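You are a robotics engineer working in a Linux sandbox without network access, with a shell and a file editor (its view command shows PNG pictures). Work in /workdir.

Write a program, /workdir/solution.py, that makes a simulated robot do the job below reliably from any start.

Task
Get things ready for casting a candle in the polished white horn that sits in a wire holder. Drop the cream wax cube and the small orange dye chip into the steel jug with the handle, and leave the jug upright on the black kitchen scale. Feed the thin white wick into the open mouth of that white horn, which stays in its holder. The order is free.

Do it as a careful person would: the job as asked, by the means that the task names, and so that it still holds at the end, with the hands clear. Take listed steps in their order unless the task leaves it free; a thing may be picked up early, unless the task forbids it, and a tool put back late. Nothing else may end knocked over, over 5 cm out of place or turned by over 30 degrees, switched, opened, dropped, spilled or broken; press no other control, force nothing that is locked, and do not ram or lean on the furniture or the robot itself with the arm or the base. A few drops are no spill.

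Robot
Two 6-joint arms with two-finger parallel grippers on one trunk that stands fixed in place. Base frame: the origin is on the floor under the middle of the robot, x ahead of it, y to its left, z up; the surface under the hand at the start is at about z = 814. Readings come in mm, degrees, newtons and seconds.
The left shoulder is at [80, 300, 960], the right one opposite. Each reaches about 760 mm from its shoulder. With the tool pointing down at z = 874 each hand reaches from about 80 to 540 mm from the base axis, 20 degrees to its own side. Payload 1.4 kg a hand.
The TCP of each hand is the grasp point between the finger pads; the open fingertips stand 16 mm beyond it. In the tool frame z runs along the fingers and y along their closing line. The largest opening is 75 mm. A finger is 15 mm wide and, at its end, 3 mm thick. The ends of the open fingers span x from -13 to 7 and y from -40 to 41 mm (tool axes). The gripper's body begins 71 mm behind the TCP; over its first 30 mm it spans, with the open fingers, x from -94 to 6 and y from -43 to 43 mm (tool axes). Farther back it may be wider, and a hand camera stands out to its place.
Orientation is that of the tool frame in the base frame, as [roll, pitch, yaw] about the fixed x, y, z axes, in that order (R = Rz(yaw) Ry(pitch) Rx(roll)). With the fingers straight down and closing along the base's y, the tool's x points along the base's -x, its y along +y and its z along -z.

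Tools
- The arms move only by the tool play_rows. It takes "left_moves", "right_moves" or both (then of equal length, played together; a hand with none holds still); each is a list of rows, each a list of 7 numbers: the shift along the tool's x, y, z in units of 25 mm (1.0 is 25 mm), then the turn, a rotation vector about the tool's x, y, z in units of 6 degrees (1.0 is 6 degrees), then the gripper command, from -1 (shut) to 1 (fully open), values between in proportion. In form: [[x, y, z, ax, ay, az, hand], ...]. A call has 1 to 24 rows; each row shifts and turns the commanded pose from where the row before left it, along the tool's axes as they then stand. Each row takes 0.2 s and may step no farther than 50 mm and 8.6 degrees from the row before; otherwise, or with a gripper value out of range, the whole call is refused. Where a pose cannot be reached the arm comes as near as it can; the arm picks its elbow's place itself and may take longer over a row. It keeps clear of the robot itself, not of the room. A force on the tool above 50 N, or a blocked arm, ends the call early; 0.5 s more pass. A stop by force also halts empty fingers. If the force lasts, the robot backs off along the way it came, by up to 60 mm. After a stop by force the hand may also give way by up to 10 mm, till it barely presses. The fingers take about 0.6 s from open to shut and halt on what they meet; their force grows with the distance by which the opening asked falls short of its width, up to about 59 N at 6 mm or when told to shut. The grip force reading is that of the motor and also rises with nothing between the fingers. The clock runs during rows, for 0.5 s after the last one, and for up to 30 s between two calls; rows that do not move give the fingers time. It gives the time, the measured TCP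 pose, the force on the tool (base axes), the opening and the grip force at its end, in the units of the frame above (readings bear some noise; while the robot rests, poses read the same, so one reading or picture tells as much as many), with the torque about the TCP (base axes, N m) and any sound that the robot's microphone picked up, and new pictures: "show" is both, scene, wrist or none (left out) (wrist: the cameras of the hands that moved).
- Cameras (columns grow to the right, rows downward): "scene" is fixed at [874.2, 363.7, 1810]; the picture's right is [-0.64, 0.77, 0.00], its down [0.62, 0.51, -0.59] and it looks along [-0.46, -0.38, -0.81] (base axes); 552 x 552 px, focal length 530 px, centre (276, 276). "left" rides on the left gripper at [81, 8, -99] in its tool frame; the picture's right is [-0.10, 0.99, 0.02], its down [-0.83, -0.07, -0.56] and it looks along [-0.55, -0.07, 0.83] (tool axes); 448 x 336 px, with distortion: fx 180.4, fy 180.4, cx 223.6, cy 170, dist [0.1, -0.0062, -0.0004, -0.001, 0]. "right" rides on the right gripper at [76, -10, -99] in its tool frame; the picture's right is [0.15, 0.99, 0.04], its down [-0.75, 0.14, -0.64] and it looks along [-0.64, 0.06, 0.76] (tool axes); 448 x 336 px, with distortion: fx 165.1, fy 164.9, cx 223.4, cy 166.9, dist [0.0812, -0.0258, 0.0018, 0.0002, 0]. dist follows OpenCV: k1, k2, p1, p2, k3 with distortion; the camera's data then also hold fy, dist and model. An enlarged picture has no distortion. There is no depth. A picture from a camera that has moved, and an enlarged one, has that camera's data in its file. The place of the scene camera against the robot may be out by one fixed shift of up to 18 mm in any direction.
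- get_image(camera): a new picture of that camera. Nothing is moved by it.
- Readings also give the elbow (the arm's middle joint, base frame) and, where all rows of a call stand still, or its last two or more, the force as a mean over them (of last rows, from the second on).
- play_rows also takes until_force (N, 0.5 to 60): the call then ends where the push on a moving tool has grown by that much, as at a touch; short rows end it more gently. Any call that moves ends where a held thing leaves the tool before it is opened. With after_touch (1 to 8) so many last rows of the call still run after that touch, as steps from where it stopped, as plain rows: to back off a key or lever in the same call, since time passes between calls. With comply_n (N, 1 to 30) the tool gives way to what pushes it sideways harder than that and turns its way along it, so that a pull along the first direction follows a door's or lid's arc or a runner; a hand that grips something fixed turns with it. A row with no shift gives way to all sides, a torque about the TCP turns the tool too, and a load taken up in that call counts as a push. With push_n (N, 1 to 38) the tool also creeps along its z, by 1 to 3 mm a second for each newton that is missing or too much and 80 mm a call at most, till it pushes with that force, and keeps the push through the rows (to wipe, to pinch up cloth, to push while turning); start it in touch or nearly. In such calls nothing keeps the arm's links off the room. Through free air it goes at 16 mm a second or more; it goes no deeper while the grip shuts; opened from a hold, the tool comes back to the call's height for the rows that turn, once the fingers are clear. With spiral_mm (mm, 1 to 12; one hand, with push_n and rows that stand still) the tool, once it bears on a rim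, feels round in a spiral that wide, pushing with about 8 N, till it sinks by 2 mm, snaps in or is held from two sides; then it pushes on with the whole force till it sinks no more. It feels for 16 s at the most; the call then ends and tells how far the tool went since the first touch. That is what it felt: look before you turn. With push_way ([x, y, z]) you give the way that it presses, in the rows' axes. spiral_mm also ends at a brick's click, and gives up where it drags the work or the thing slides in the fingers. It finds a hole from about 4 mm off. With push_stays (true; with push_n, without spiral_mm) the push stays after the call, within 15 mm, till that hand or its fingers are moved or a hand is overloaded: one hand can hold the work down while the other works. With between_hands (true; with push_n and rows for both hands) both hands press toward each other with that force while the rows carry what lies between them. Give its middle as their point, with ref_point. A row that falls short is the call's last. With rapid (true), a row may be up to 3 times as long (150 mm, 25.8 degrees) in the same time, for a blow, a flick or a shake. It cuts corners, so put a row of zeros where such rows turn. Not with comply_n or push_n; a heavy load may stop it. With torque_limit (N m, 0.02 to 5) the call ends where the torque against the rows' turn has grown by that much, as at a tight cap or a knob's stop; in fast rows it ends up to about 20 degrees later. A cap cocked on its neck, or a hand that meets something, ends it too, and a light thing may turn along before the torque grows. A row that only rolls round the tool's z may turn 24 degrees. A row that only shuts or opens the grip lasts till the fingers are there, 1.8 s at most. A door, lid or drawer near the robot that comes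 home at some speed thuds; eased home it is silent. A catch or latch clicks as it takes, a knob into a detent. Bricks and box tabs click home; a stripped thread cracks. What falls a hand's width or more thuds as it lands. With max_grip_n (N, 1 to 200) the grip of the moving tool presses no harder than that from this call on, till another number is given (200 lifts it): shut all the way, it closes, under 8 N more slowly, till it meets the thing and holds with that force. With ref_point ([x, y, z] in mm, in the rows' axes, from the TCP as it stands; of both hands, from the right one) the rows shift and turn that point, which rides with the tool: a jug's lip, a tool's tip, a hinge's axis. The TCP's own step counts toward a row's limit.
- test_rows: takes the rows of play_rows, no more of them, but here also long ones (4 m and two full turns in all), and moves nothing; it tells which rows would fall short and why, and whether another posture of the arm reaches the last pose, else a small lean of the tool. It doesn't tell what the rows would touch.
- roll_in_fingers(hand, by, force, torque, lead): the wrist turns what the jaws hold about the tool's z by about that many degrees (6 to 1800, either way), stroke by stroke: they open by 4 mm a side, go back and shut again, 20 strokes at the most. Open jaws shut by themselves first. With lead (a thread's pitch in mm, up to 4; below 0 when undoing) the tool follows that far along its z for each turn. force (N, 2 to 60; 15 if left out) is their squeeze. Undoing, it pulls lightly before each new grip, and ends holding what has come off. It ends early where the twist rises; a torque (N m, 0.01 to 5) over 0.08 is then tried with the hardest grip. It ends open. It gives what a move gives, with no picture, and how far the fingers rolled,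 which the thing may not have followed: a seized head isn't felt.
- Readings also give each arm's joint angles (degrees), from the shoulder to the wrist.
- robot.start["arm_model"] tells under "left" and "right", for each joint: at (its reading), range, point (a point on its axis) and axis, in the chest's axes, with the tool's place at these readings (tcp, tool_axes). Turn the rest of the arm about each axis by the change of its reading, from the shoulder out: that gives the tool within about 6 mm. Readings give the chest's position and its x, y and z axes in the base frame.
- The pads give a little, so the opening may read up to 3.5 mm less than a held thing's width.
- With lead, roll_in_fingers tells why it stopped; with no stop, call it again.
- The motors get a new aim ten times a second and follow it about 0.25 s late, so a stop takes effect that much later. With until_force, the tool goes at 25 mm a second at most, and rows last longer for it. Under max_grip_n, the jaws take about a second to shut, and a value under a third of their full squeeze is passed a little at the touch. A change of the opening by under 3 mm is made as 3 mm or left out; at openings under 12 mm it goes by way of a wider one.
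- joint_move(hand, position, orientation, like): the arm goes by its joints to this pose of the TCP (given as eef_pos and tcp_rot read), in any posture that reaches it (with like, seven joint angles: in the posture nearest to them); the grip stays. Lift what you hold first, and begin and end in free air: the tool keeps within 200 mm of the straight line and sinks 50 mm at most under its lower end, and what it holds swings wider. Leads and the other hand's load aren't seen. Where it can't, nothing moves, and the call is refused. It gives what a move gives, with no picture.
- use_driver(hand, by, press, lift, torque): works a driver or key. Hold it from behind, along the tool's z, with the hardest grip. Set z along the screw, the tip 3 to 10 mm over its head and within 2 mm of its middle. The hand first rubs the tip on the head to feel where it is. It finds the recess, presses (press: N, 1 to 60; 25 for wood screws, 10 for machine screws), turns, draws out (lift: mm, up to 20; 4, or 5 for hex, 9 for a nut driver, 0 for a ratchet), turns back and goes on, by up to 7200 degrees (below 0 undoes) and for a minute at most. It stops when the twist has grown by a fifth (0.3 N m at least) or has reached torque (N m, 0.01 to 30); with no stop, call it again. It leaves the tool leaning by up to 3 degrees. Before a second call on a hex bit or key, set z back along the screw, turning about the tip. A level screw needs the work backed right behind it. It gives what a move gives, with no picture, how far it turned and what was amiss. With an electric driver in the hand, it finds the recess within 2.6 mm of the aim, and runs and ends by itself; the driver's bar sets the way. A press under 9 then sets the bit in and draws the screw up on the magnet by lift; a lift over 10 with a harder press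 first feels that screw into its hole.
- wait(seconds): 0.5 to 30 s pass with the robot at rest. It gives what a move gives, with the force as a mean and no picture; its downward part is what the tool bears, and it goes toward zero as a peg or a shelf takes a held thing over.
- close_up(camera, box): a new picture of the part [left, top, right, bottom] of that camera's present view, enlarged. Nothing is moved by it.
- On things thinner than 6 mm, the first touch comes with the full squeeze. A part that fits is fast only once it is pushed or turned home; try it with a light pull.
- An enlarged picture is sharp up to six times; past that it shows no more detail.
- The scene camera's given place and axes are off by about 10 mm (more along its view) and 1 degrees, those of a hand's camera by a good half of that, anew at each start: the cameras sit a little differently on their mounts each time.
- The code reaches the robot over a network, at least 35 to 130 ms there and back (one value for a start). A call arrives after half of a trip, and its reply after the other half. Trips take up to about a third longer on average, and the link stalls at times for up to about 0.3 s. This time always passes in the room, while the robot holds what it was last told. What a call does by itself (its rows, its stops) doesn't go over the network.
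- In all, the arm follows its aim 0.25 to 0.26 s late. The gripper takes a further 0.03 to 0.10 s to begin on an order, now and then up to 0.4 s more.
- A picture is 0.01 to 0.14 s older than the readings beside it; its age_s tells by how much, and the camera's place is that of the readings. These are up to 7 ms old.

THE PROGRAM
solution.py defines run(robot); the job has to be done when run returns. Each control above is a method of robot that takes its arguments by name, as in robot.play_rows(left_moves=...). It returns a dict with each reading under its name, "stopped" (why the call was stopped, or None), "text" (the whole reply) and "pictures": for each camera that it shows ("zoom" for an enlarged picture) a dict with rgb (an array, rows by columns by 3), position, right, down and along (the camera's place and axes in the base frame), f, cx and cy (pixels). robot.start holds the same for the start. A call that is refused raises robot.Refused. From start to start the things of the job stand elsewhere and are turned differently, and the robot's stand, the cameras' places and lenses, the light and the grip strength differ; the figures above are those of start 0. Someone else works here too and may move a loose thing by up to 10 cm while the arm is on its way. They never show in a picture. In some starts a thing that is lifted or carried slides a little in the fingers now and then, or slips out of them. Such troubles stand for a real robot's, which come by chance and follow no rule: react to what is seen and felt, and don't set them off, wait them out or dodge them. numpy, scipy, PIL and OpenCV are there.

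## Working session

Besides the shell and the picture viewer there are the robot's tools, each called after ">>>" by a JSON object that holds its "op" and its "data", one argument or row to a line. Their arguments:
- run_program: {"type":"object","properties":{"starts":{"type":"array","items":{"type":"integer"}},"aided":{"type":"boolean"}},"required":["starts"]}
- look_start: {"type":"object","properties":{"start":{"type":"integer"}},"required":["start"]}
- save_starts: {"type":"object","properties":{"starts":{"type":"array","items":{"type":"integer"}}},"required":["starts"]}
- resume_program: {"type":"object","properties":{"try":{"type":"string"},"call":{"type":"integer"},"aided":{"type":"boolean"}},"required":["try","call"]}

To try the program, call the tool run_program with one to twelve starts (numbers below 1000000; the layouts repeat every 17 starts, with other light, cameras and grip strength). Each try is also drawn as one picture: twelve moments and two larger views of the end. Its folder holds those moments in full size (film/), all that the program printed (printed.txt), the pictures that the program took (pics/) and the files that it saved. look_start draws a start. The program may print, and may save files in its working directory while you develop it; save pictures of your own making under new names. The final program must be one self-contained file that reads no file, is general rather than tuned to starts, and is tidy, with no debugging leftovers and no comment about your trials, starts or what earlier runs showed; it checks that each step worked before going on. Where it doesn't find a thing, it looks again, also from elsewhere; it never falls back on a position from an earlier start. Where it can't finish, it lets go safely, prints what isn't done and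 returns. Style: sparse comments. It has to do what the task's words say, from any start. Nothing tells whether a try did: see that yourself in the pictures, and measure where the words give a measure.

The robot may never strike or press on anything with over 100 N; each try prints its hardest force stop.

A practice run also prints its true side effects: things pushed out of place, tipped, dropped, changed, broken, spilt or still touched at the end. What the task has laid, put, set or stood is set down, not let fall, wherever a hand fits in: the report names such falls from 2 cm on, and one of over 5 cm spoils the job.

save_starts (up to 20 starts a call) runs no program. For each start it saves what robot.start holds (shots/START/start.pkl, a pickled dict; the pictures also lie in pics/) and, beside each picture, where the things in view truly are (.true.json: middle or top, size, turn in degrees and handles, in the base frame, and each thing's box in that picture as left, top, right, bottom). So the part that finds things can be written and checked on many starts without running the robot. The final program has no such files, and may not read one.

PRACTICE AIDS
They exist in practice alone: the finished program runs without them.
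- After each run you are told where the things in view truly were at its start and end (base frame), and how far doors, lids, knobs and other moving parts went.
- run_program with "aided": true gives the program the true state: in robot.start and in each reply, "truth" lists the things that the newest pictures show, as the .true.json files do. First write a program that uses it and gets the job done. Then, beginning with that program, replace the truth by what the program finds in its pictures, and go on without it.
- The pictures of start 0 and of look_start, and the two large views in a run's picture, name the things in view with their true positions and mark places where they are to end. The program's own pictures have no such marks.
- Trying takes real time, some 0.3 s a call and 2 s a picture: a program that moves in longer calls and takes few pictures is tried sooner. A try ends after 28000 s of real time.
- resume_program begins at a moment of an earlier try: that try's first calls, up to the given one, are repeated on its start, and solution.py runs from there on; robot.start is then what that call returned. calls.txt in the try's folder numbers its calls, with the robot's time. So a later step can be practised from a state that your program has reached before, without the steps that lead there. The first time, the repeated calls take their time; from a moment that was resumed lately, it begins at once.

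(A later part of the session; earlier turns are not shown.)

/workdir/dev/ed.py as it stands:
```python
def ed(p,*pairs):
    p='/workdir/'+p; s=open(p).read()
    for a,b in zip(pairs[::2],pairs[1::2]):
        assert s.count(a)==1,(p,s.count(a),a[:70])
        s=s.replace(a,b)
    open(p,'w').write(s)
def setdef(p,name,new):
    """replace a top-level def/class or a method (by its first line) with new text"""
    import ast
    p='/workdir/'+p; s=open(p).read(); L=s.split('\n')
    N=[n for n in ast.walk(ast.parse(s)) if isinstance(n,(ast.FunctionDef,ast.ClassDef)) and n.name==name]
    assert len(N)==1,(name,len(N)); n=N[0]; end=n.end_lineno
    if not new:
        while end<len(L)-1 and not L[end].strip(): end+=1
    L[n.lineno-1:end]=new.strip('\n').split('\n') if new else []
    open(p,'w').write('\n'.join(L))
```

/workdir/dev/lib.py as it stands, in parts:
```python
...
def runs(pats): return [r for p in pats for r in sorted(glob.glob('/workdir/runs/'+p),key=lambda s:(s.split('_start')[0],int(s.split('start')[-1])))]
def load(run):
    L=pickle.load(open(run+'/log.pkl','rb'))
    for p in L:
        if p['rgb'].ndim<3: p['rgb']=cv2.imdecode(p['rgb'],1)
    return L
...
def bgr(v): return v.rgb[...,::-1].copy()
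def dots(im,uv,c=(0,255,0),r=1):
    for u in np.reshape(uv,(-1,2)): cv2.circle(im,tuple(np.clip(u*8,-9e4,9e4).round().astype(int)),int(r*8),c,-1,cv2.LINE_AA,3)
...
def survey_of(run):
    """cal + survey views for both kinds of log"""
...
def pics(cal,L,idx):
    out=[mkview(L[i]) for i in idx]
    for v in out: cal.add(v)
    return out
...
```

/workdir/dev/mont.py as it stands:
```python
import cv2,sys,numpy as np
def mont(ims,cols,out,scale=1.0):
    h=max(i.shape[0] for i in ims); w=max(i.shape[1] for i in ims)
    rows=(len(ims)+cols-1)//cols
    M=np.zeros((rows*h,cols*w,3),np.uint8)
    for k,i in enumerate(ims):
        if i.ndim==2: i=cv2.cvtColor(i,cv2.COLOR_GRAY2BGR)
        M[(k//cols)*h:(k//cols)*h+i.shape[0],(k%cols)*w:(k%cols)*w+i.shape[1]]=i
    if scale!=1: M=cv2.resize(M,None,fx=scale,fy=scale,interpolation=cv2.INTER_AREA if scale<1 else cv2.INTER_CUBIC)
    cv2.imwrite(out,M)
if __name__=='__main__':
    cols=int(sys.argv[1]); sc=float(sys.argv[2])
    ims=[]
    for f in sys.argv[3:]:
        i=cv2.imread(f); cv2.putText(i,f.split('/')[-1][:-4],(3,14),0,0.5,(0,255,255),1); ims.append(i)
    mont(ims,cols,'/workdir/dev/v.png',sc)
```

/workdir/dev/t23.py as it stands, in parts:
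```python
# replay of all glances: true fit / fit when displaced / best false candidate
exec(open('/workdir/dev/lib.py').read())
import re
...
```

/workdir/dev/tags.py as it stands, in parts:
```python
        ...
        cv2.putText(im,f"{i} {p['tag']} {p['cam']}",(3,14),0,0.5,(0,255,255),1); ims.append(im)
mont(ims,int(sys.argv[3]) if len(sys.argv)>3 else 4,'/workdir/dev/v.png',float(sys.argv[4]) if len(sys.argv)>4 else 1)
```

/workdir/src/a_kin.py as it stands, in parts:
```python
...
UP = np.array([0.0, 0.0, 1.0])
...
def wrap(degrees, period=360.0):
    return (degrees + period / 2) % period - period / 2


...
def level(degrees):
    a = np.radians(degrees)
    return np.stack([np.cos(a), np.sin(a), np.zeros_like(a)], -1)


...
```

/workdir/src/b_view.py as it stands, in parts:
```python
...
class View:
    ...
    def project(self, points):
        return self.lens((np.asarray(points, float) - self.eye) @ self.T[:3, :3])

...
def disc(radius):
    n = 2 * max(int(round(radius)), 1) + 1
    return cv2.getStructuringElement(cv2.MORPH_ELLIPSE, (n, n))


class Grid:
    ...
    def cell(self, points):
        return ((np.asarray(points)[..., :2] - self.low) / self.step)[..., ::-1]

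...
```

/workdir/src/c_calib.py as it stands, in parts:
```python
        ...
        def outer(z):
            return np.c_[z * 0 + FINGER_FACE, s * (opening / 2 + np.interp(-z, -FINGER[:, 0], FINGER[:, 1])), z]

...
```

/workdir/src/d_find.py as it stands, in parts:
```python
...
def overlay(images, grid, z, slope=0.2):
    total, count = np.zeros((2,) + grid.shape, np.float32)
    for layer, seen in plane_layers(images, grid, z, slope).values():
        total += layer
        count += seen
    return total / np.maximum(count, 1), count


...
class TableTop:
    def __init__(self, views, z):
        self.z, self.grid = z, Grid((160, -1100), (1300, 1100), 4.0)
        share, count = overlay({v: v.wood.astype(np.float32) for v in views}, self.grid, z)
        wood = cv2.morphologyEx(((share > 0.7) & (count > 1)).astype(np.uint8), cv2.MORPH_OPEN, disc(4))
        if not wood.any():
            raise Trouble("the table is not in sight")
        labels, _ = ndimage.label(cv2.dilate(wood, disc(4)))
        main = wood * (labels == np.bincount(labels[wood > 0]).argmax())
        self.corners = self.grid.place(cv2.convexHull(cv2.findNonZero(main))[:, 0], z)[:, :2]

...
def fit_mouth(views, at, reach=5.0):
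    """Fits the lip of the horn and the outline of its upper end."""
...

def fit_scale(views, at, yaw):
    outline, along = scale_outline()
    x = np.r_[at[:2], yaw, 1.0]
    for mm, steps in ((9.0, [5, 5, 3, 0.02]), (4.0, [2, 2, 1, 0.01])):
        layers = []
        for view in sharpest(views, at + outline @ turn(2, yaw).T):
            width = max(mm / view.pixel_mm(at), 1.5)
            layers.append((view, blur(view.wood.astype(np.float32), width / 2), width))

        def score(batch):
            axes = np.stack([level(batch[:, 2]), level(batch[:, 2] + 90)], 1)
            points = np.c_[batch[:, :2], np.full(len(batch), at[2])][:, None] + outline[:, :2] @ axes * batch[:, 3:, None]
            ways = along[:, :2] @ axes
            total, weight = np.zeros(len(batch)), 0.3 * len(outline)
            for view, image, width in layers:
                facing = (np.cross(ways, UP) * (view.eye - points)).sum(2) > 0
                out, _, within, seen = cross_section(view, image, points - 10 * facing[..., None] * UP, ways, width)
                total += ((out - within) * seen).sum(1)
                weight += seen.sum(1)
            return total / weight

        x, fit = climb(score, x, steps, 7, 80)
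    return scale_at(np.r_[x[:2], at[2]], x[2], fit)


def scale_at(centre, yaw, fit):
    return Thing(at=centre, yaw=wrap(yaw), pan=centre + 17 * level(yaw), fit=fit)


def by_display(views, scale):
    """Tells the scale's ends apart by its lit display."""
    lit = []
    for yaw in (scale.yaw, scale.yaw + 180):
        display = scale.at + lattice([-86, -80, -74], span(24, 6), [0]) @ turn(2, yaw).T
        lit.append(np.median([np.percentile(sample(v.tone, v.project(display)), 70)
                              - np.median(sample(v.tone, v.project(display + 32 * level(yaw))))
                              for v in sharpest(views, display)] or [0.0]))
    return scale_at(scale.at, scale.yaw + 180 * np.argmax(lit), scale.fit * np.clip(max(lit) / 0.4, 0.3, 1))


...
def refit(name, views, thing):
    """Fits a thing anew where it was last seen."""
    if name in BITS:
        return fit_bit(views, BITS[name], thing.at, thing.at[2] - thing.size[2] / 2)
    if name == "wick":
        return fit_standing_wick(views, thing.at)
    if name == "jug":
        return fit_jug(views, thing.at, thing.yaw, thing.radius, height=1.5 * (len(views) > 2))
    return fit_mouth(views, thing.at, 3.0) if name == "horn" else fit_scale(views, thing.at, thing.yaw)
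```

>>> {"op": "run_program", "data": {
  "starts": [20,21,22,23,24,25,26,27],
  "aided": true
}}

```text
start 20: the program ran to its end; ended at 331 s after 292 calls; force stops 0; side effects: none; picture: runs/011_start20/film.png
truly, at the start (base frame, mm): wax cube middle [456.0, 29.0, 822.0], turned 132.0 degrees; big wax jug middle [485.0, 202.0, 872.0], turned 120.0 degrees; dye chip middle [417.0, -78.0, 814.0], turned -69.0 degrees; kitchen scale pan top [441.0, -218.0, 826.0], turned -113.0 degrees; tabbed wick middle [583.0, -91.0, 860.0], turned -112.0 degrees; polished horn middle [780.0, -58.0, 946.0], turned -20.0 degrees; kitchen scale middle [425.0, -211.0, 818.0], turned -113.0 degrees; kitchen scale tare button middle [330.0, -227.0, 827.0], slid to -0.0 (shut 0.0, open 2.0); slotted wick bar middle [562.0, -315.0, 812.0], turned -116.0 degrees; funnel middle [484.0, -492.0, 869.0], turned 111.0 degrees; lighter button middle [626.0, -271.0, 832.0], slid to -0.0 (shut 0.0, open 6.0); slotted wick bar middle [591.0, -189.0, 812.0], turned -94.0 degrees; dye tray middle [611.0, 232.0, 813.0], turned -62.0 degrees; lighter safety slide middle [629.0, -245.0, 831.0], slid to -0.0 (shut 0.0, open 6.0); long lighter middle [624.0, -286.0, 819.0], turned -96.0 degrees; cow horn middle [297.0, -593.0, 827.0], turned -110.0 degrees
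truly, at the end (base frame, mm): big wax jug middle [438.0, -186.0, 889.0], turned 99.0 degrees; kitchen scale pan top [441.0, -218.0, 826.0], turned -113.0 degrees; tabbed wick middle [692.0, -29.0, 992.0], turned -95.0 degrees; polished horn middle [780.0, -58.0, 946.0], turned -20.0 degrees; kitchen scale tare button middle [330.0, -227.0, 827.0], slid to -0.0 (shut 0.0, open 2.0); funnel middle [484.0, -492.0, 869.0], turned 111.0 degrees; kitchen scale middle [425.0, -211.0, 818.0], turned -113.0 degrees; cow horn middle [297.0, -593.0, 827.0], turned -110.0 degrees; slotted wick bar middle [562.0, -315.0, 812.0], turned -116.0 degrees; lighter button middle [626.0, -271.0, 832.0], slid to -0.0 (shut 0.0, open 6.0); dye tray middle [616.0, 234.0, 813.0], turned -66.0 degrees; lighter safety slide middle [629.0, -245.0, 831.0], slid to -0.0 (shut 0.0, open 6.0); slotted wick bar middle [591.0, -189.0, 812.0], turned -94.0 degrees; long lighter middle [624.0, -286.0, 819.0], turned -96.0 degrees; stirring stick middle [609.0, 551.0, 812.0], turned -118.0 degrees
truly, parts that move: kitchen scale tare button slides from 0 (shut) to 2 (open) mm: -0 at the start, -0 to -0 on the way, -0 at the end; lighter button slides from 0 (shut) to 6 (open) mm: -0 at the start, -0 to -0 on the way, -0 at the end; lighter safety slide slides from 0 (shut) to 6 (open) mm: -0 at the start, -0 to -0 on the way, -0 at the end
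Looking again: stopped in row 7 (left hand): the held thing left the tool; the commanded pose is now the measured one
Looking again: stopped in row 7 (left hand): the held thing left the tool; the commanded pose is now the measured one
Looking again: stopped in row 2 (left hand): the held thing left the tool; the commanded pose is now the measured one
Done.

start 21: the program ran to its end; ended at 169 s after 140 calls; force stops 0; side effects: none; picture: runs/011_start21/film.png
truly, at the start (base frame, mm): wax cube middle [316.0, 60.0, 804.0], turned -157.0 degrees; big wax jug middle [411.0, 139.0, 853.0], turned 112.0 degrees; dye chip middle [387.0, -34.0, 796.0], turned -10.0 degrees; kitchen scale pan top [452.0, -161.0, 808.0], turned -65.0 degrees; tabbed wick middle [573.0, -42.0, 841.0], turned -98.0 degrees; polished horn middle [727.0, 61.0, 926.0], turned 12.0 degrees; kitchen scale tare button middle [386.0, -248.0, 809.0], slid to -0.0 (shut 0.0, open 2.0); kitchen scale middle [437.0, -168.0, 800.0], turned -65.0 degrees; dye tray middle [530.0, 208.0, 795.0], turned -108.0 degrees; funnel middle [551.0, -451.0, 849.0], turned -80.0 degrees; slotted wick bar middle [594.0, -259.0, 794.0], turned -71.0 degrees; cow horn middle [395.0, -560.0, 809.0], turned -98.0 degrees; lighter button middle [635.0, -174.0, 814.0], slid to -0.0 (shut 0.0, open 6.0); slotted wick bar middle [589.0, -111.0, 794.0], turned -81.0 degrees; lighter safety slide middle [632.0, -148.0, 812.0], slid to -0.0 (shut 0.0, open 6.0); long lighter middle [637.0, -188.0, 801.0], turned -84.0 degrees
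truly, at the end (base frame, mm): wax cube middle [424.0, -163.0, 826.0], turned -30.0 degrees; big wax jug middle [468.0, -152.0, 869.0], turned 37.0 degrees; dye chip middle [474.0, -161.0, 817.0], turned -24.0 degrees; kitchen scale pan top [452.0, -161.0, 808.0], turned -65.0 degrees; tabbed wick middle [638.0, 47.0, 970.0], turned -101.0 degrees; polished horn middle [727.0, 61.0, 926.0], turned 12.0 degrees; kitchen scale tare button middle [386.0, -248.0, 809.0], slid to -0.0 (shut 0.0, open 2.0); cow horn middle [395.0, -560.0, 809.0], turned -98.0 degrees; funnel middle [551.0, -451.0, 849.0], turned -80.0 degrees; kitchen scale middle [437.0, -168.0, 800.0], turned -65.0 degrees; dye tray middle [530.0, 208.0, 795.0], turned -108.0 degrees; slotted wick bar middle [594.0, -259.0, 794.0], turned -71.0 degrees; stirring stick middle [467.0, 599.0, 794.0], turned -55.0 degrees; lighter button middle [635.0, -174.0, 814.0], slid to -0.0 (shut 0.0, open 6.0); lighter safety slide middle [632.0, -148.0, 812.0], slid to -0.0 (shut 0.0, open 6.0); slotted wick bar middle [589.0, -111.0, 794.0], turned -81.0 degrees
truly, parts that move: kitchen scale tare button slides from 0 (shut) to 2 (open) mm: -0 at the start, -0 to -0 on the way, -0 at the end; lighter button slides from 0 (shut) to 6 (open) mm: -0 at the start, -0 to -0 on the way, -0 at the end; lighter safety slide slides from 0 (shut) to 6 (open) mm: -0 at the start, -0 to -0 on the way, -0 at the end
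Done.

start 22: the program ran to its end; ended at 171 s after 135 calls; force stops 0; side effects: none; picture: runs/011_start22/film.png
truly, at the start (base frame, mm): wax cube middle [407.0, 34.0, 790.0], turned -170.0 degrees; big wax jug middle [357.0, 267.0, 839.0], turned -151.0 degrees; dye chip middle [443.0, 209.0, 782.0], turned -175.0 degrees; kitchen scale pan top [483.0, -78.0, 794.0], turned -84.0 degrees; tabbed wick middle [584.0, 18.0, 827.0], turned -82.0 degrees; polished horn middle [742.0, 103.0, 911.0], turned 22.0 degrees; dye tray middle [523.0, 279.0, 781.0], turned -25.0 degrees; cow horn middle [423.0, -505.0, 795.0], turned -97.0 degrees; kitchen scale tare button middle [393.0, -138.0, 795.0], slid to -0.0 (shut 0.0, open 2.0); wax tray middle [693.0, 331.0, 786.0], turned -83.0 degrees; slotted wick bar middle [583.0, -225.0, 780.0], turned -114.0 degrees; funnel middle [401.0, 501.0, 835.0], turned -108.0 degrees; kitchen scale middle [467.0, -80.0, 786.0], turned -84.0 degrees; stirring stick middle [521.0, 595.0, 780.0], turned -86.0 degrees; oak horn stand middle [738.0, 101.0, 868.0], turned 22.0 degrees; lighter button middle [658.0, -117.0, 800.0], slid to -0.0 (shut 0.0, open 6.0)
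truly, at the end (base frame, mm): wax cube middle [498.0, -97.0, 811.0], turned -135.0 degrees; big wax jug middle [466.0, -70.0, 855.0], turned 157.0 degrees; kitchen scale pan top [483.0, -78.0, 794.0], turned -84.0 degrees; tabbed wick middle [657.0, 70.0, 956.0], turned -75.0 degrees; polished horn middle [742.0, 103.0, 911.0], turned 22.0 degrees; funnel middle [401.0, 501.0, 835.0], turned -108.0 degrees; cow horn middle [423.0, -505.0, 795.0], turned -97.0 degrees; dye tray middle [523.0, 279.0, 781.0], turned -25.0 degrees; kitchen scale tare button middle [393.0, -138.0, 795.0], slid to -0.0 (shut 0.0, open 2.0); slotted wick bar middle [583.0, -225.0, 780.0], turned -114.0 degrees; kitchen scale middle [467.0, -80.0, 786.0], turned -84.0 degrees; stirring stick middle [521.0, 595.0, 780.0], turned -86.0 degrees
truly, parts that move: kitchen scale tare button slides from 0 (shut) to 2 (open) mm: -0 at the start, -0 to -0 on the way, -0 at the end; lighter button slides from 0 (shut) to 6 (open) mm: -0 at the start, -0 to -0 on the way, -0 at the end; lighter safety slide slides from 0 (shut) to 6 (open) mm: -0 at the start, -0 to -0 on the way, -0 at the end
Done.

start 23: the program ran to its end; ended at 172 s after 135 calls; force stops 0; side effects: none; picture: runs/011_start23/film.png
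truly, at the start (base frame, mm): wax cube middle [327.0, 52.0, 832.0], turned -39.0 degrees; big wax jug middle [389.0, 206.0, 883.0], turned -8.0 degrees; dye chip middle [548.0, 71.0, 824.0], turned 115.0 degrees; kitchen scale pan top [438.0, -173.0, 837.0], turned -99.0 degrees; tabbed wick middle [586.0, -28.0, 871.0], turned -104.0 degrees; polished horn middle [734.0, 56.0, 959.0], turned -9.0 degrees; dye tray middle [534.0, 254.0, 823.0], turned -63.0 degrees; linseed oil bottle middle [439.0, 387.0, 890.0], turned -172.0 degrees; kitchen scale tare button middle [331.0, -209.0, 838.0], slid to -0.0 (shut 0.0, open 2.0); oil bottle cap middle [439.0, 387.0, 957.0], turned -172.0 degrees; kitchen scale middle [421.0, -170.0, 828.0], turned -99.0 degrees; funnel middle [506.0, -413.0, 879.0], turned -63.0 degrees; slotted wick bar middle [559.0, -274.0, 822.0], turned -140.0 degrees; wax tray middle [691.0, 329.0, 828.0], turned -65.0 degrees; cow horn middle [362.0, -574.0, 837.0], turned -101.0 degrees; lighter button middle [633.0, -186.0, 842.0], slid to -0.0 (shut 0.0, open 6.0)
truly, at the end (base frame, mm): wax cube middle [443.0, -186.0, 854.0], turned 53.0 degrees; big wax jug middle [453.0, -184.0, 900.0], turned -30.0 degrees; dye chip middle [425.0, -169.0, 846.0], turned 112.0 degrees; kitchen scale pan top [438.0, -173.0, 837.0], turned -99.0 degrees; tabbed wick middle [640.0, 71.0, 1005.0], turned -97.0 degrees; polished horn middle [734.0, 56.0, 959.0], turned -9.0 degrees; oil bottle cap middle [439.0, 387.0, 957.0], turned -172.0 degrees; linseed oil bottle middle [439.0, 387.0, 890.0], turned -172.0 degrees; funnel middle [506.0, -413.0, 879.0], turned -63.0 degrees; kitchen scale tare button middle [331.0, -209.0, 838.0], slid to -0.0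 (shut 0.0, open 2.0); cow horn middle [362.0, -574.0, 837.0], turned -101.0 degrees; kitchen scale middle [421.0, -170.0, 828.0], turned -99.0 degrees; dye tray middle [534.0, 254.0, 823.0], turned -63.0 degrees; slotted wick bar middle [559.0, -274.0, 822.0], turned -140.0 degrees; stirring stick middle [516.0, 577.0, 822.0], turned -87.0 degrees; lighter button middle [633.0, -186.0, 842.0], slid to -0.0 (shut 0.0, open 6.0)
truly, parts that move: kitchen scale tare button slides from 0 (shut) to 2 (open) mm: -0 at the start, -0 to -0 on the way, -0 at the end; lighter button slides from 0 (shut) to 6 (open) mm: -0 at the start, -0 to -0 on the way, -0 at the end; lighter safety slide slides from 0 (shut) to 6 (open) mm: -0 at the start, -0 to -0 on the way, -0 at the end
Done.

start 24: the program ran to its end; ended at 250 s after 248 calls; force stops 0; side effects: none; picture: runs/011_start24/film.png
truly, at the start (base frame, mm): wax cube middle [420.0, -21.0, 812.0], turned -68.0 degrees; big wax jug middle [483.0, 286.0, 863.0], turned 151.0 degrees; dye chip middle [544.0, 92.0, 804.0], turned 135.0 degrees; kitchen scale pan top [537.0, -118.0, 817.0], turned -79.0 degrees; tabbed wick middle [651.0, -20.0, 851.0], turned -104.0 degrees; polished horn middle [817.0, 11.0, 938.0], turned 6.0 degrees; kitchen scale tare button middle [451.0, -189.0, 818.0], slid to -0.0 (shut 0.0, open 2.0); funnel middle [510.0, -387.0, 859.0], turned -176.0 degrees; cow horn middle [381.0, -537.0, 817.0], turned -108.0 degrees; kitchen scale middle [521.0, -122.0, 808.0], turned -79.0 degrees; linseed oil bottle middle [583.0, 442.0, 870.0], turned -175.0 degrees; oil bottle cap middle [583.0, 442.0, 936.0], turned -175.0 degrees; dye tray middle [649.0, 274.0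, 804.0], turned -95.0 degrees; slotted wick bar middle [650.0, -252.0, 802.0], turned -102.0 degrees; slotted wick bar middle [663.0, -121.0, 802.0], turned -92.0 degrees; lighter button middle [706.0, -180.0, 823.0], slid to -0.0 (shut 0.0, open 6.0)
truly, at the end (base frame, mm): wax cube middle [420.0, -21.0, 812.0], turned -68.0 degrees; big wax jug middle [657.0, 397.0, 863.0], turned -177.0 degrees; kitchen scale pan top [537.0, -118.0, 817.0], turned -79.0 degrees; polished horn middle [817.0, 11.0, 938.0], turned 6.0 degrees; oil bottle cap middle [583.0, 442.0, 936.0], turned -175.0 degrees; funnel middle [510.0, -387.0, 859.0], turned -176.0 degrees; cow horn middle [381.0, -537.0, 817.0], turned -108.0 degrees; linseed oil bottle middle [583.0, 442.0, 870.0], turned -175.0 degrees; kitchen scale tare button middle [451.0, -189.0, 818.0], slid to -0.0 (shut 0.0, open 2.0); kitchen scale middle [521.0, -122.0, 808.0], turned -79.0 degrees; dye tray middle [649.0, 274.0, 804.0], turned -95.0 degrees; slotted wick bar middle [650.0, -252.0, 802.0], turned -102.0 degrees
truly, parts that move: kitchen scale tare button slides from 0 (shut) to 2 (open) mm: -0 at the start, -0 to -0 on the way, -0 at the end; lighter button slides from 0 (shut) to 6 (open) mm: -0 at the start, -0 to -0 on the way, -0 at the end; lighter safety slide slides from 0 (shut) to 6 (open) mm: -0 at the start, -0 to -0 on the way, -0 at the end; right hot plate heat dial turns from 210 (shut) to 0 (open) degrees: 210 at the start, 210 to 210 on the way, 210 at the end
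Looking again: no hand gets at the wick
Not done: the wax cube is not in the jug; the jug is not on the scale

start 25: the program ran to its end; ended at 186 s after 145 calls; force stops 0; side effects: none; picture: runs/011_start25/film.png
truly, at the start (base frame, mm): wax cube middle [370.0, -62.0, 831.0], turned -24.0 degrees; big wax jug middle [474.0, 279.0, 881.0], turned -68.0 degrees; dye chip middle [483.0, -28.0, 823.0], turned -12.0 degrees; kitchen scale pan top [449.0, -205.0, 836.0], turned -97.0 degrees; tabbed wick middle [570.0, -59.0, 870.0], turned -92.0 degrees; polished horn middle [773.0, 29.0, 957.0], turned -4.0 degrees; kitchen scale tare button middle [344.0, -245.0, 837.0], slid to -0.0 (shut 0.0, open 2.0); kitchen scale middle [432.0, -203.0, 827.0], turned -97.0 degrees; slotted wick bar middle [584.0, -323.0, 821.0], turned -133.0 degrees; cow horn middle [367.0, -595.0, 836.0], turned -102.0 degrees; slotted wick bar middle [602.0, -150.0, 821.0], turned 95.0 degrees; dye tray middle [564.0, 232.0, 822.0], turned -93.0 degrees; lighter button middle [674.0, -193.0, 842.0], slid to -0.0 (shut 0.0, open 6.0); lighter safety slide middle [677.0, -166.0, 840.0], slid to -0.0 (shut 0.0, open 6.0); long lighter middle [672.0, -207.0, 828.0], turned -97.0 degrees; linseed oil bottle middle [568.0, 113.0, 889.0], turned -59.0 degrees
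truly, at the end (base frame, mm): wax cube middle [446.0, -206.0, 853.0], turned 103.0 degrees; big wax jug middle [455.0, -219.0, 899.0], turned -53.0 degrees; dye chip middle [434.0, -209.0, 870.0], turned 14.0 degrees; kitchen scale pan top [449.0, -205.0, 836.0], turned -97.0 degrees; polished horn middle [773.0, 29.0, 957.0], turned -4.0 degrees; kitchen scale tare button middle [344.0, -245.0, 837.0], slid to -0.0 (shut 0.0, open 2.0); kitchen scale middle [432.0, -203.0, 827.0], turned -97.0 degrees; cow horn middle [367.0, -595.0, 836.0], turned -102.0 degrees; oil bottle cap middle [568.0, 113.0, 955.0], turned -59.0 degrees; slotted wick bar middle [584.0, -323.0, 821.0], turned -133.0 degrees; dye tray middle [564.0, 232.0, 822.0], turned -93.0 degrees; linseed oil bottle middle [568.0, 113.0, 889.0], turned -59.0 degrees; stirring stick middle [573.0, 565.0, 821.0], turned -53.0 degrees; slotted wick bar middle [602.0, -150.0, 821.0], turned 95.0 degrees; lighter button middle [674.0, -193.0, 842.0], slid to -0.0 (shut 0.0, open 6.0); lighter safety slide middle [677.0, -166.0, 840.0], slid to -0.0 (shut 0.0, open 6.0)
truly, parts that move: kitchen scale tare button slides from 0 (shut) to 2 (open) mm: -0 at the start, -0 to -0 on the way, -0 at the end; lighter button slides from 0 (shut) to 6 (open) mm: -0 at the start, -0 to -0 on the way, -0 at the end; lighter safety slide slides from 0 (shut) to 6 (open) mm: -0 at the start, -0 to -0 on the way, -0 at the end
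Done.

start 26: the program ran to its end; ended at 188 s after 142 calls; force stops 0; side effects: none; picture: runs/011_start26/film.png
truly, at the start (base frame, mm): wax cube middle [529.0, -270.0, 798.0], turned -150.0 degrees; big wax jug middle [653.0, -99.0, 847.0], turned 60.0 degrees; dye chip middle [534.0, -218.0, 791.0], turned 137.0 degrees; kitchen scale pan top [452.0, -434.0, 803.0], turned -112.0 degrees; tabbed wick middle [607.0, -405.0, 836.0], turned -130.0 degrees; polished horn middle [793.0, -470.0, 920.0], turned -22.0 degrees; kitchen scale middle [437.0, -428.0, 795.0], turned -112.0 degrees; kitchen scale tare button middle [344.0, -445.0, 804.0], slid to -0.0 (shut 0.0, open 2.0); slotted wick bar middle [581.0, -472.0, 789.0], turned -127.0 degrees; oil bottle cap middle [682.0, -315.0, 919.0], turned -168.0 degrees; linseed oil bottle middle [682.0, -315.0, 855.0], turned -168.0 degrees; slotted wick bar middle [507.0, -561.0, 789.0], turned -132.0 degrees; lighter safety slide middle [585.0, -528.0, 807.0], slid to -0.0 (shut 0.0, open 6.0); long lighter middle [559.0, -559.0, 796.0], turned -130.0 degrees; lighter button middle [568.0, -548.0, 809.0], slid to -0.0 (shut 0.0, open 6.0); candle snuffer middle [626.0, -582.0, 803.0], turned -137.0 degrees
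truly, at the end (base frame, mm): wax cube middle [460.0, -432.0, 819.0], turned -119.0 degrees; big wax jug middle [476.0, -424.0, 864.0], turned 14.0 degrees; dye chip middle [487.0, -445.0, 812.0], turned 63.0 degrees; kitchen scale pan top [452.0, -434.0, 803.0], turned -112.0 degrees; tabbed wick middle [709.0, -439.0, 964.0], turned -121.0 degrees; polished horn middle [793.0, -470.0, 920.0], turned -22.0 degrees; kitchen scale middle [437.0, -428.0, 795.0], turned -112.0 degrees; oil bottle cap middle [682.0, -315.0, 919.0], turned -168.0 degrees; slotted wick bar middle [581.0, -472.0, 789.0], turned -127.0 degrees; slotted wick bar middle [507.0, -561.0, 789.0], turned -132.0 degrees; lighter button middle [568.0, -548.0, 809.0], slid to -0.0 (shut 0.0, open 6.0); lighter safety slide middle [585.0, -528.0, 807.0], slid to -0.0 (shut 0.0, open 6.0); linseed oil bottle middle [682.0, -315.0, 855.0], turned -168.0 degrees; long lighter middle [559.0, -559.0, 796.0], turned -130.0 degrees; cow horn middle [125.0, -646.0, 804.0], turned -143.0 degrees
truly, parts that move: kitchen scale tare button slides from 0 (shut) to 2 (open) mm: -0 at the start, -0 to -0 on the way, -0 at the end; lighter safety slide slides from 0 (shut) to 6 (open) mm: -0 at the start, -0 to -0 on the way, -0 at the end; lighter button slides from 0 (shut) to 6 (open) mm: -0 at the start, -0 to -0 on the way, -0 at the end
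Done.

start 27: the program ran to its end; ended at 199 s after 170 calls; force stops 0; side effects: none; picture: runs/011_start27/film.png
truly, at the start (base frame, mm): wax cube middle [508.0, 1.0, 816.0], turned -99.0 degrees; big wax jug middle [412.0, 298.0, 866.0], turned -147.0 degrees; dye chip middle [353.0, 79.0, 808.0], turned 170.0 degrees; kitchen scale pan top [445.0, -186.0, 820.0], turned -80.0 degrees; tabbed wick middle [578.0, -64.0, 854.0], turned -95.0 degrees; polished horn middle [740.0, 13.0, 941.0], turned 22.0 degrees; kitchen scale tare button middle [357.0, -254.0, 821.0], slid to -0.0 (shut 0.0, open 2.0); kitchen scale middle [428.0, -189.0, 812.0], turned -80.0 degrees; linseed oil bottle middle [533.0, -443.0, 873.0], turned -68.0 degrees; oil bottle cap middle [533.0, -443.0, 939.0], turned -68.0 degrees; slotted wick bar middle [592.0, -272.0, 806.0], turned -82.0 degrees; cow horn middle [350.0, -581.0, 821.0], turned -102.0 degrees; slotted wick bar middle [565.0, -137.0, 806.0], turned 109.0 degrees; lighter button middle [621.0, -203.0, 826.0], slid to -0.0 (shut 0.0, open 6.0); dye tray middle [532.0, 221.0, 807.0], turned -57.0 degrees; long lighter middle [622.0, -218.0, 813.0], turned -88.0 degrees
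truly, at the end (base frame, mm): big wax jug middle [428.0, -171.0, 883.0], turned 152.0 degrees; dye chip middle [450.0, -183.0, 830.0], turned 104.0 degrees; kitchen scale pan top [445.0, -186.0, 820.0], turned -80.0 degrees; polished horn middle [740.0, 13.0, 941.0], turned 22.0 degrees; oil bottle cap middle [533.0, -443.0, 939.0], turned -68.0 degrees; kitchen scale tare button middle [357.0, -254.0, 821.0], slid to -0.0 (shut 0.0, open 2.0); linseed oil bottle middle [533.0, -443.0, 873.0], turned -68.0 degrees; funnel middle [397.0, 546.0, 863.0], turned -6.0 degrees; cow horn middle [350.0, -581.0, 821.0], turned -102.0 degrees; kitchen scale middle [428.0, -189.0, 812.0], turned -80.0 degrees; dye tray middle [532.0, 221.0, 807.0], turned -57.0 degrees; slotted wick bar middle [592.0, -272.0, 806.0], turned -82.0 degrees; stirring stick middle [503.0, 576.0, 806.0], turned -84.0 degrees; lighter button middle [621.0, -203.0, 826.0], slid to -0.0 (shut 0.0, open 6.0); lighter safety slide middle [620.0, -177.0, 825.0], slid to -0.0 (shut 0.0, open 6.0); slotted wick bar middle [565.0, -137.0, 806.0], turned 109.0 degrees
truly, parts that move: kitchen scale tare button slides from 0 (shut) to 2 (open) mm: -0 at the start, -0 to -0 on the way, -0 at the end; lighter button slides from 0 (shut) to 6 (open) mm: -0 at the start, -0 to -0 on the way, -0 at the end; lighter safety slide slides from 0 (shut) to 6 (open) mm: -0 at the start, -0 to -0 on the way, -0 at the end
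Done.
```

```bash
cd /workdir && grep -v -E 'settle|travel' runs/011_start24/log.txt | cut -c1-150 | head -90
```

```text
   3.2  == survey call 1 pic 3
  20.0  solve 696 table 799.6 [800.0, 824.0] L [-0.4  0.4 -0.4  2.3 -1.5  1.9] R [-0.4 -0.1 -0.1 -4.3 -2.7 -3.3]
  20.0  cands jug 24 [500.7 276.9 925. ] fit 0.72 err [-2.   1.9  0. ] dyaw -3
  20.0  cands horn 24 [ 735.7    4.1 1028.4] fit 0.41 err [ 1.8  1.8 -1.6] | [ 735.5  485.5 1011. ] fit 0.13 err [  1.6 483.2 -19. ]
  20.0  cands scale 24 [848.7 287.4 816.6] fit 0.14 err [327.7 409.4  -0.4] | [949.9 590.7 816.6] fit 0.10 err [428.9 712.7  -0.4]
  20.0  refit scale 26 pic 29 [848.9 287.6 816.6] fit 0.47 err [327.9 409.6  -0.4]
  20.0  cands wick 24 [652.  -18.8 799.6] fit 0.80 err [ 1.   1.2 -0.4] | [554.8 440.2 799.6] fit 0.43 err [-96.2 460.2  -0.4]
  20.0  cands wax cube 24 [915.8 603.2 812.2] fit 0.27 err [495.8 624.2   0.2] dyaw 5 size [28.1 28.3 25.2] | [917.6 530.4 811.5] fit 0.25 err [497.6 
  20.0  refit wax cube 26 pic 31 [918.  603.4 812. ] fit 0.28 err [498.  624.4   0. ] dyaw -10 size [27.6 27.2 24.8]
  20.0  refit wax cube 26 pic 33 [920.5 532.5 811.8] fit 0.25 err [500.5 553.5  -0.2] dyaw -23 size [27.9 27.9 24.4]
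  20.0  cands dye chip 24 [543.4  93.2 804. ] fit 0.62 err [-0.6  1.2  0. ] dyaw -9 size [13.2 12.6  8.9]
  20.0  choose wick right at [649.  -20.9 886. ] t69 off10 o40 room8 cost20
  20.0  choose wax cube NONE
  20.0  choose dye chip left at [539.8  90.6 817.4] t30 off60 o37 room31 cost4
  20.0  == dye chip call 36 pic 33
  20.0   choose dye chip left at [539.8  90.6 817.4] t30 off60 o37 room31 cost4
  35.7   refit dye chip slr pic 36 [543.4  91.8 804. ] fit 0.70 err [-0.6 -0.2 -0. ] dyaw -2 size [11.8 13.   8.8]
  35.7   choose dye chip left at [541.   94.4 817.5] t23 off-24 o37 room29 cost2
  43.7   refit dye chip slr pic 39 [543.2  92.2 803.8] fit 0.75 err [-0.8  0.2 -0.2] dyaw -0 size [12.9 12.5  8.3]
  48.1   jaws 0 -> 13.3 17.6 call 48
  50.7   drop left at [497.1 277.1 931.1] t22 off0 o23 room21 cost0
  55.0   refit jug slr pic 42 [500.5 278.1 924.3] fit 0.66 err [-2.2  3.  -0.7] dyaw -5
  55.0   drop left at [496.9 278.3 930.3] t22 off0 o23 room21 cost0
  58.4    !! call 56 ['heard: thud']
  59.6   jaws 24 -> 24.4 0.0 call 56
  61.5   cands dye chip slr [554.3 201.2 804.1] fit 0.02 err [ 51.3 -79.8  -4.9] dyaw -17 size [13.3 13.7  9. ] | [564.9 323.3 804.2] fit 0.02 err [61
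  61.5   refit dye chip 24 pic 45 [550.  198.2 804.2] fit 0.00 err [ 47.  -82.8  -4.8] dyaw -2 size [13.7 13.7  9.2]
  61.5   refit dye chip 24 pic 45 [566.5 322.8 804.3] fit 0.00 err [63.5 41.8 -4.7] dyaw -27 size [13.5 13.9  9.3]
  61.5   refit dye chip 24 pic 45 [613.4 258.3 804. ] fit 0.00 err [110.4 -22.7  -5. ] dyaw -26 size [13.7 13.2  8.8]
  61.5  choose wick right at [649.  -20.9 886. ] t69 off10 o40 room8 cost20
  61.5  choose wax cube NONE
  61.5  choose jug left at [508.  316.8 915.8] t54 off-20 o30 room1 cost44
  61.5  choose wick right at [649.  -20.9 886. ] t69 off10 o40 room8 cost20
  61.5  == wick call 60 pic 45
  61.5   choose wick right at [649.  -20.9 886. ] t69 off10 o40 room8 cost20
  72.1   refit wick slr pic 48 [651.2 -18.  799.6] fit 0.48 err [ 0.2  2.  -0.4]
  72.1   cands wick slr [697.   14.2 799.6] fit 0.63 err [46.  34.2 -0.4] | [692.8   9.5 799.6] fit 0.58 err [41.8 29.5 -0.4]
  72.1   refit wick 24 pic 48 [694.    8.2 799.6] fit 0.34 err [43.  28.2 -0.4]
  72.1   refit wick 24 pic 48 [694.2   8.  799.6] fit 0.34 err [43.2 28.  -0.4]
  72.1   refit wick 24 pic 48 [746.8   0.8 799.6] fit 0.34 err [95.8 20.8 -0.4]
  72.1   refit wick 24 pic 48 [740.5  46.2 799.6] fit 0.06 err [89.5 66.2 -0.4]
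  72.1   choose wick NONE
  72.1  == back call 65 pic 48
  72.1  
  79.4  == survey call 67 pic 48
  97.4  cands jug 24 [501.  276.1 925.3] fit 0.69 err [-1.7  1.1  0.3] dyaw -5
  97.4  cands horn 24 [ 736.1    3.9 1027.8] fit 0.46 err [ 2.1  1.7 -2.2] | [ 620.5  127.8 1032.6] fit 0.14 err [-113.4  125.5    2.6]
  97.4  cands scale 24 [813.2 312.5 816.6] fit 0.14 err [292.2 434.5  -0.4] | [944.7 592.5 816.6] fit 0.07 err [423.7 714.5  -0.4]
  97.4  refit scale 27 pic 75 [813.9 312.2 816.6] fit 0.47 err [292.9 434.2  -0.4]
  97.4  cands wick 24 [651.2 -19.2 799.6] fit 0.89 err [ 0.2  0.8 -0.4] | [554.8 439.  799.6] fit 0.42 err [-96.2 459.   -0.4]
  97.4  refit wick 24 pic 75 [555.5 439.  799.6] fit 0.44 err [-95.5 459.   -0.4]
  97.4  refit wick 24 pic 75 [743.5   0.2 799.6] fit 0.32 err [92.5 20.2 -0.4]
  97.4  refit wick 24 pic 75 [571.  464.2 799.6] fit 0.21 err [-80.  484.2  -0.4]
  97.4  cands wax cube 24 [920.1 606.5 811.7] fit 0.31 err [500.1 627.5  -0.3] dyaw -11 size [26.8 28.6 24.2] | [911.  678.2 812.1] fit 0.16 err [491.
  97.4  refit wax cube 27 pic 78 [920.2 606.9 812. ] fit 0.28 err [500.2 627.9  -0. ] dyaw -6 size [28.5 29.3 24.7]
  97.4  choose wick right at [647.8 -20.2 886.4] t63 off-10 o26 room-1 cost63
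  97.4  choose wax cube NONE
  97.4  choose jug left at [509.  314.8 917.7] t42 off-19 o30 room8 cost11
  97.4  choose wick right at [647.8 -20.2 886.4] t63 off-10 o26 room-1 cost63
  97.4  == wick call 102 pic 78
  97.4   choose wick right at [647.8 -20.2 886.4] t63 off-10 o26 room-1 cost63
 117.3   refit wick slr pic 81 [651.2 -17.8 799.6] fit 0.69 err [ 0.2  2.2 -0.4]
 117.3   choose wick right at [647.7 -18.7 886. ] t69 off-10 o26 room1 cost50
 123.0   refit wick slr pic 84 [652.  -19.2 799.6] fit 0.71 err [ 1.   0.8 -0.4]
 127.5   jaws 0 -> 1.4 24.0 call 114
 129.5   feed right at [ 710.3   -7.7 1050.4] t94 off0 o16 room14 cost6
 136.4   held wick slr pic 87 fit 0.15 dgrip [0. 0. 0.] dend [0. 0. 0.] err [-1.3 -6.7  1.5] nominal [-1.3 -6.7  1.5]
 136.4   refit horn slr pic 87 [ 736.7    5.2 1026.4] fit 0.53 err [ 2.8  2.9 -3.6]
 136.4   feed right at [ 710.9   -6.4 1049. ] t94 off0 o16 room14 cost6
 145.7   jaws 16 -> 16.5 0.0 call 126
 147.5   cands wick sl [742.5   4.2 799.6] fit 0.33 err [  17.5   -4.8 -132.4] | [693.2   5.7 799.6] fit 0.31 err [ -31.8   -3.3 -132.4]
 147.5   refit wick 24 pic 89 [746.2  -0.3 799.6] fit 0.34 err [  21.2   -9.3 -132.4]
 147.5   refit wick 24 pic 89 [694.    6.4 799.6] fit 0.34 err [ -31.    -2.6 -132.4]
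 147.5   refit wick 24 pic 89 [818.7  87.2 799.6] fit 0.03 err [  93.7   78.2 -132.4]
 147.5   refit wick 24 pic 89 [809.2  71.2 799.6] fit 0.04 err [  84.2   62.2 -132.4]
 147.5  choose wax cube NONE
 147.5  choose jug left at [509.  314.8 917.7] t42 off-19 o30 room8 cost11
 147.5  == jug call 129 pic 89
 152.8   refit scale slr pic 92 [814.7 312.  816.6] fit 0.48 err [293.7 434.   -0.4]
 152.8   choose jug left at [509.  314.8 917.7] t42 off-19 o30 room8 cost11
 155.8   refit jug slr pic 95 [499.9 276.6 924.7] fit 0.60 err [-2.7  1.5 -0.3] dyaw 3
 155.8   choose jug left at [502.5 315.7 917.1] t42 off-12 o30 room8 cost11
 159.1   refit jug slr pic 98 [500.3 276.8 924.4] fit 0.55 err [-2.4  1.7 -0.6] dyaw -3
 162.6   jaws 0 -> 6.4 58.9 call 144
 162.6   carry left at [502.5 315.7 957.8] t42 off-12 o8 room14 cost10
 180.7   jaws 30 -> 30.2 0.1 call 155
 186.6   refit jug slr pic 101 [674.5 399.1 924.8] fit 0.58 err [-5.   0.9 -0.2] dyaw 6
 186.6   refit scale slr pic 101 [814.6 311.2 816.6] fit 0.44 err [293.6 433.2  -0.4]
 186.6  choose wax cube NONE
 186.6  choose jug NONE
```

View /workdir/runs/011_start24/film.png

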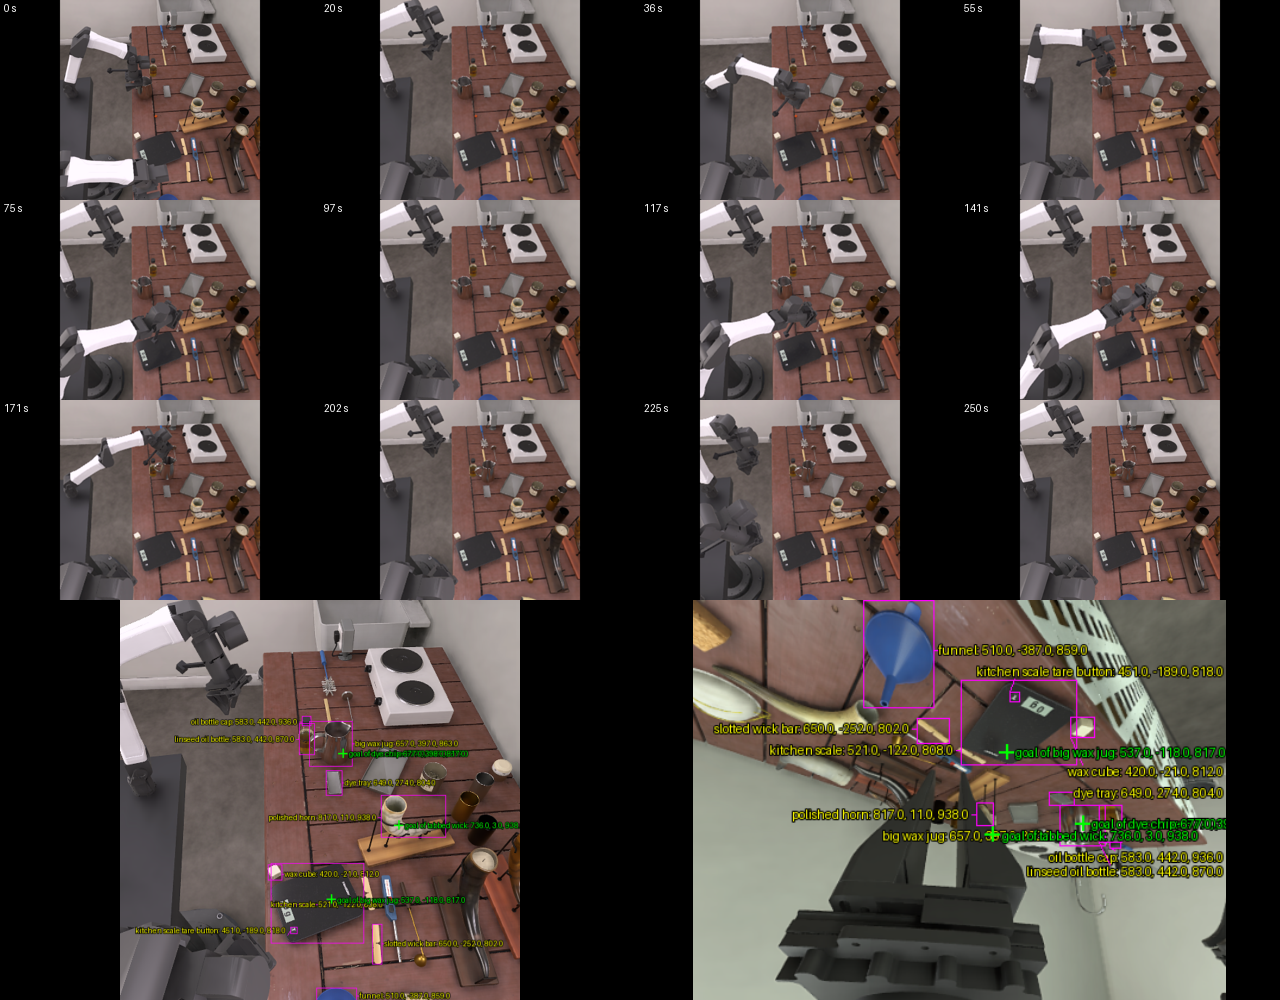

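```bash
cd /workdir; cat > dev/t24.py <<'E'
# table outline view
exec(open('/workdir/dev/lib.py').read())
ims=[]
for run in runs(sys.argv[1:]):
    cal,V,T=survey_of(run); top=TableTop(V,cal.table)
    share,count=overlay({v:v.wood.astype(np.float32) for v in V},top.grid,top.z)
    im=np.dstack([share*255,((share>.7)&(count>1))*200,np.minimum(count*25,255)]).astype(np.uint8)
    cv2.polylines(im,[top.grid.cell(top.corners).astype(np.int32)],True,(0,255,255),1)
    im=im[::-1,::-1].copy(); cv2.putText(im,run[-11:],(3,14),0,.5,(255,255,255)); ims.append(im)
mont(ims,3,'/workdir/dev/v.png',0.8)
E
python dev/t24.py '011_start24' '011_start26' '008_start7'
```

```text
(no output)
```

View /workdir/dev/v.png

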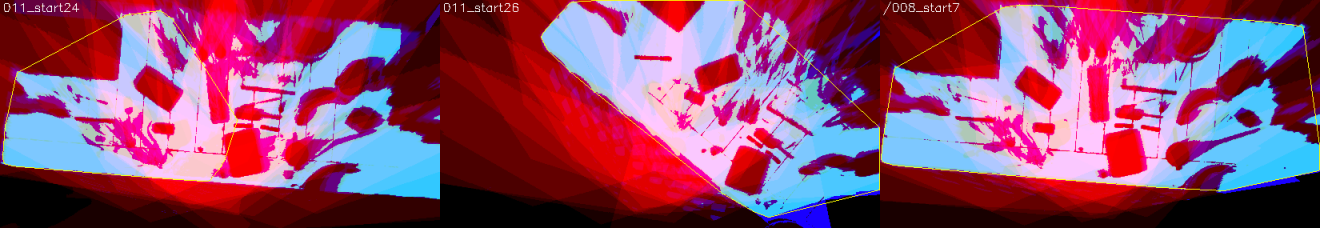

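```bash
cd /workdir && cat > /tmp/e.py <<'E'
import sys; sys.path.insert(0,'/workdir/dev')
from ed import *
D='src/d_find.py'
ed(D,'''        labels, _ = ndimage.label(cv2.dilate(wood, disc(4)))
        main = wood * (labels == np.bincount(labels[wood > 0]).argmax())
''','''        labels, _ = ndimage.label(cv2.dilate(wood, disc(8)))
        areas = np.bincount(labels[wood > 0])
        main = wood * (areas[labels] > 0.15 * areas.max())
''',
'def fit_scale(views, at, yaw):','def fit_scale(views, at, yaw, lit=1.0):',
'return scale_at(np.r_[x[:2], at[2]], x[2], fit)','return scale_at(np.r_[x[:2], at[2]], x[2], fit, lit)',
'''def scale_at(centre, yaw, fit):
    return Thing(at=centre, yaw=wrap(yaw), pan=centre + 17 * level(yaw), fit=fit)''',
'''def scale_at(centre, yaw, fit, lit):
    return Thing(at=centre, yaw=wrap(yaw), pan=centre + 17 * level(yaw), lit=lit, fit=fit * lit)''',
'scale.fit * np.clip(max(lit) / 0.4, 0.3, 1))','scale.fit, np.clip(max(lit) / 0.4, 0.3, 1))',
'''    return fit_mouth(views, thing.at, 3.0) if name == "horn" else fit_scale(views, thing.at, thing.yaw)''',
'''    return fit_mouth(views, thing.at, 3.0) if name == "horn" else fit_scale(views, thing.at, thing.yaw, thing.lit)''')
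E
python /tmp/e.py; cat > /tmp/s.py <<'E'
exec(open('/workdir/dev/lib.py').read())
run='/workdir/runs/011_start24'
cal,V,T=survey_of(run); L=load(run); W=pics(cal,L,[45,46,47]); ims=[]
for v in W:
    im=bgr(v)
    for P,c in (([651.2,-18,799.6],(0,255,0)),([697,14.2,799.6],(0,0,255))):
        dots(im,v.project(P+np.outer([0,102],UP)),c,2)
    ims.append(im if v.camera=='scene' else im[::-1,::-1].copy())
mont(ims,3,'/workdir/dev/v.png',0.9)
E
python /tmp/s.py
```

```text
(no output)
```

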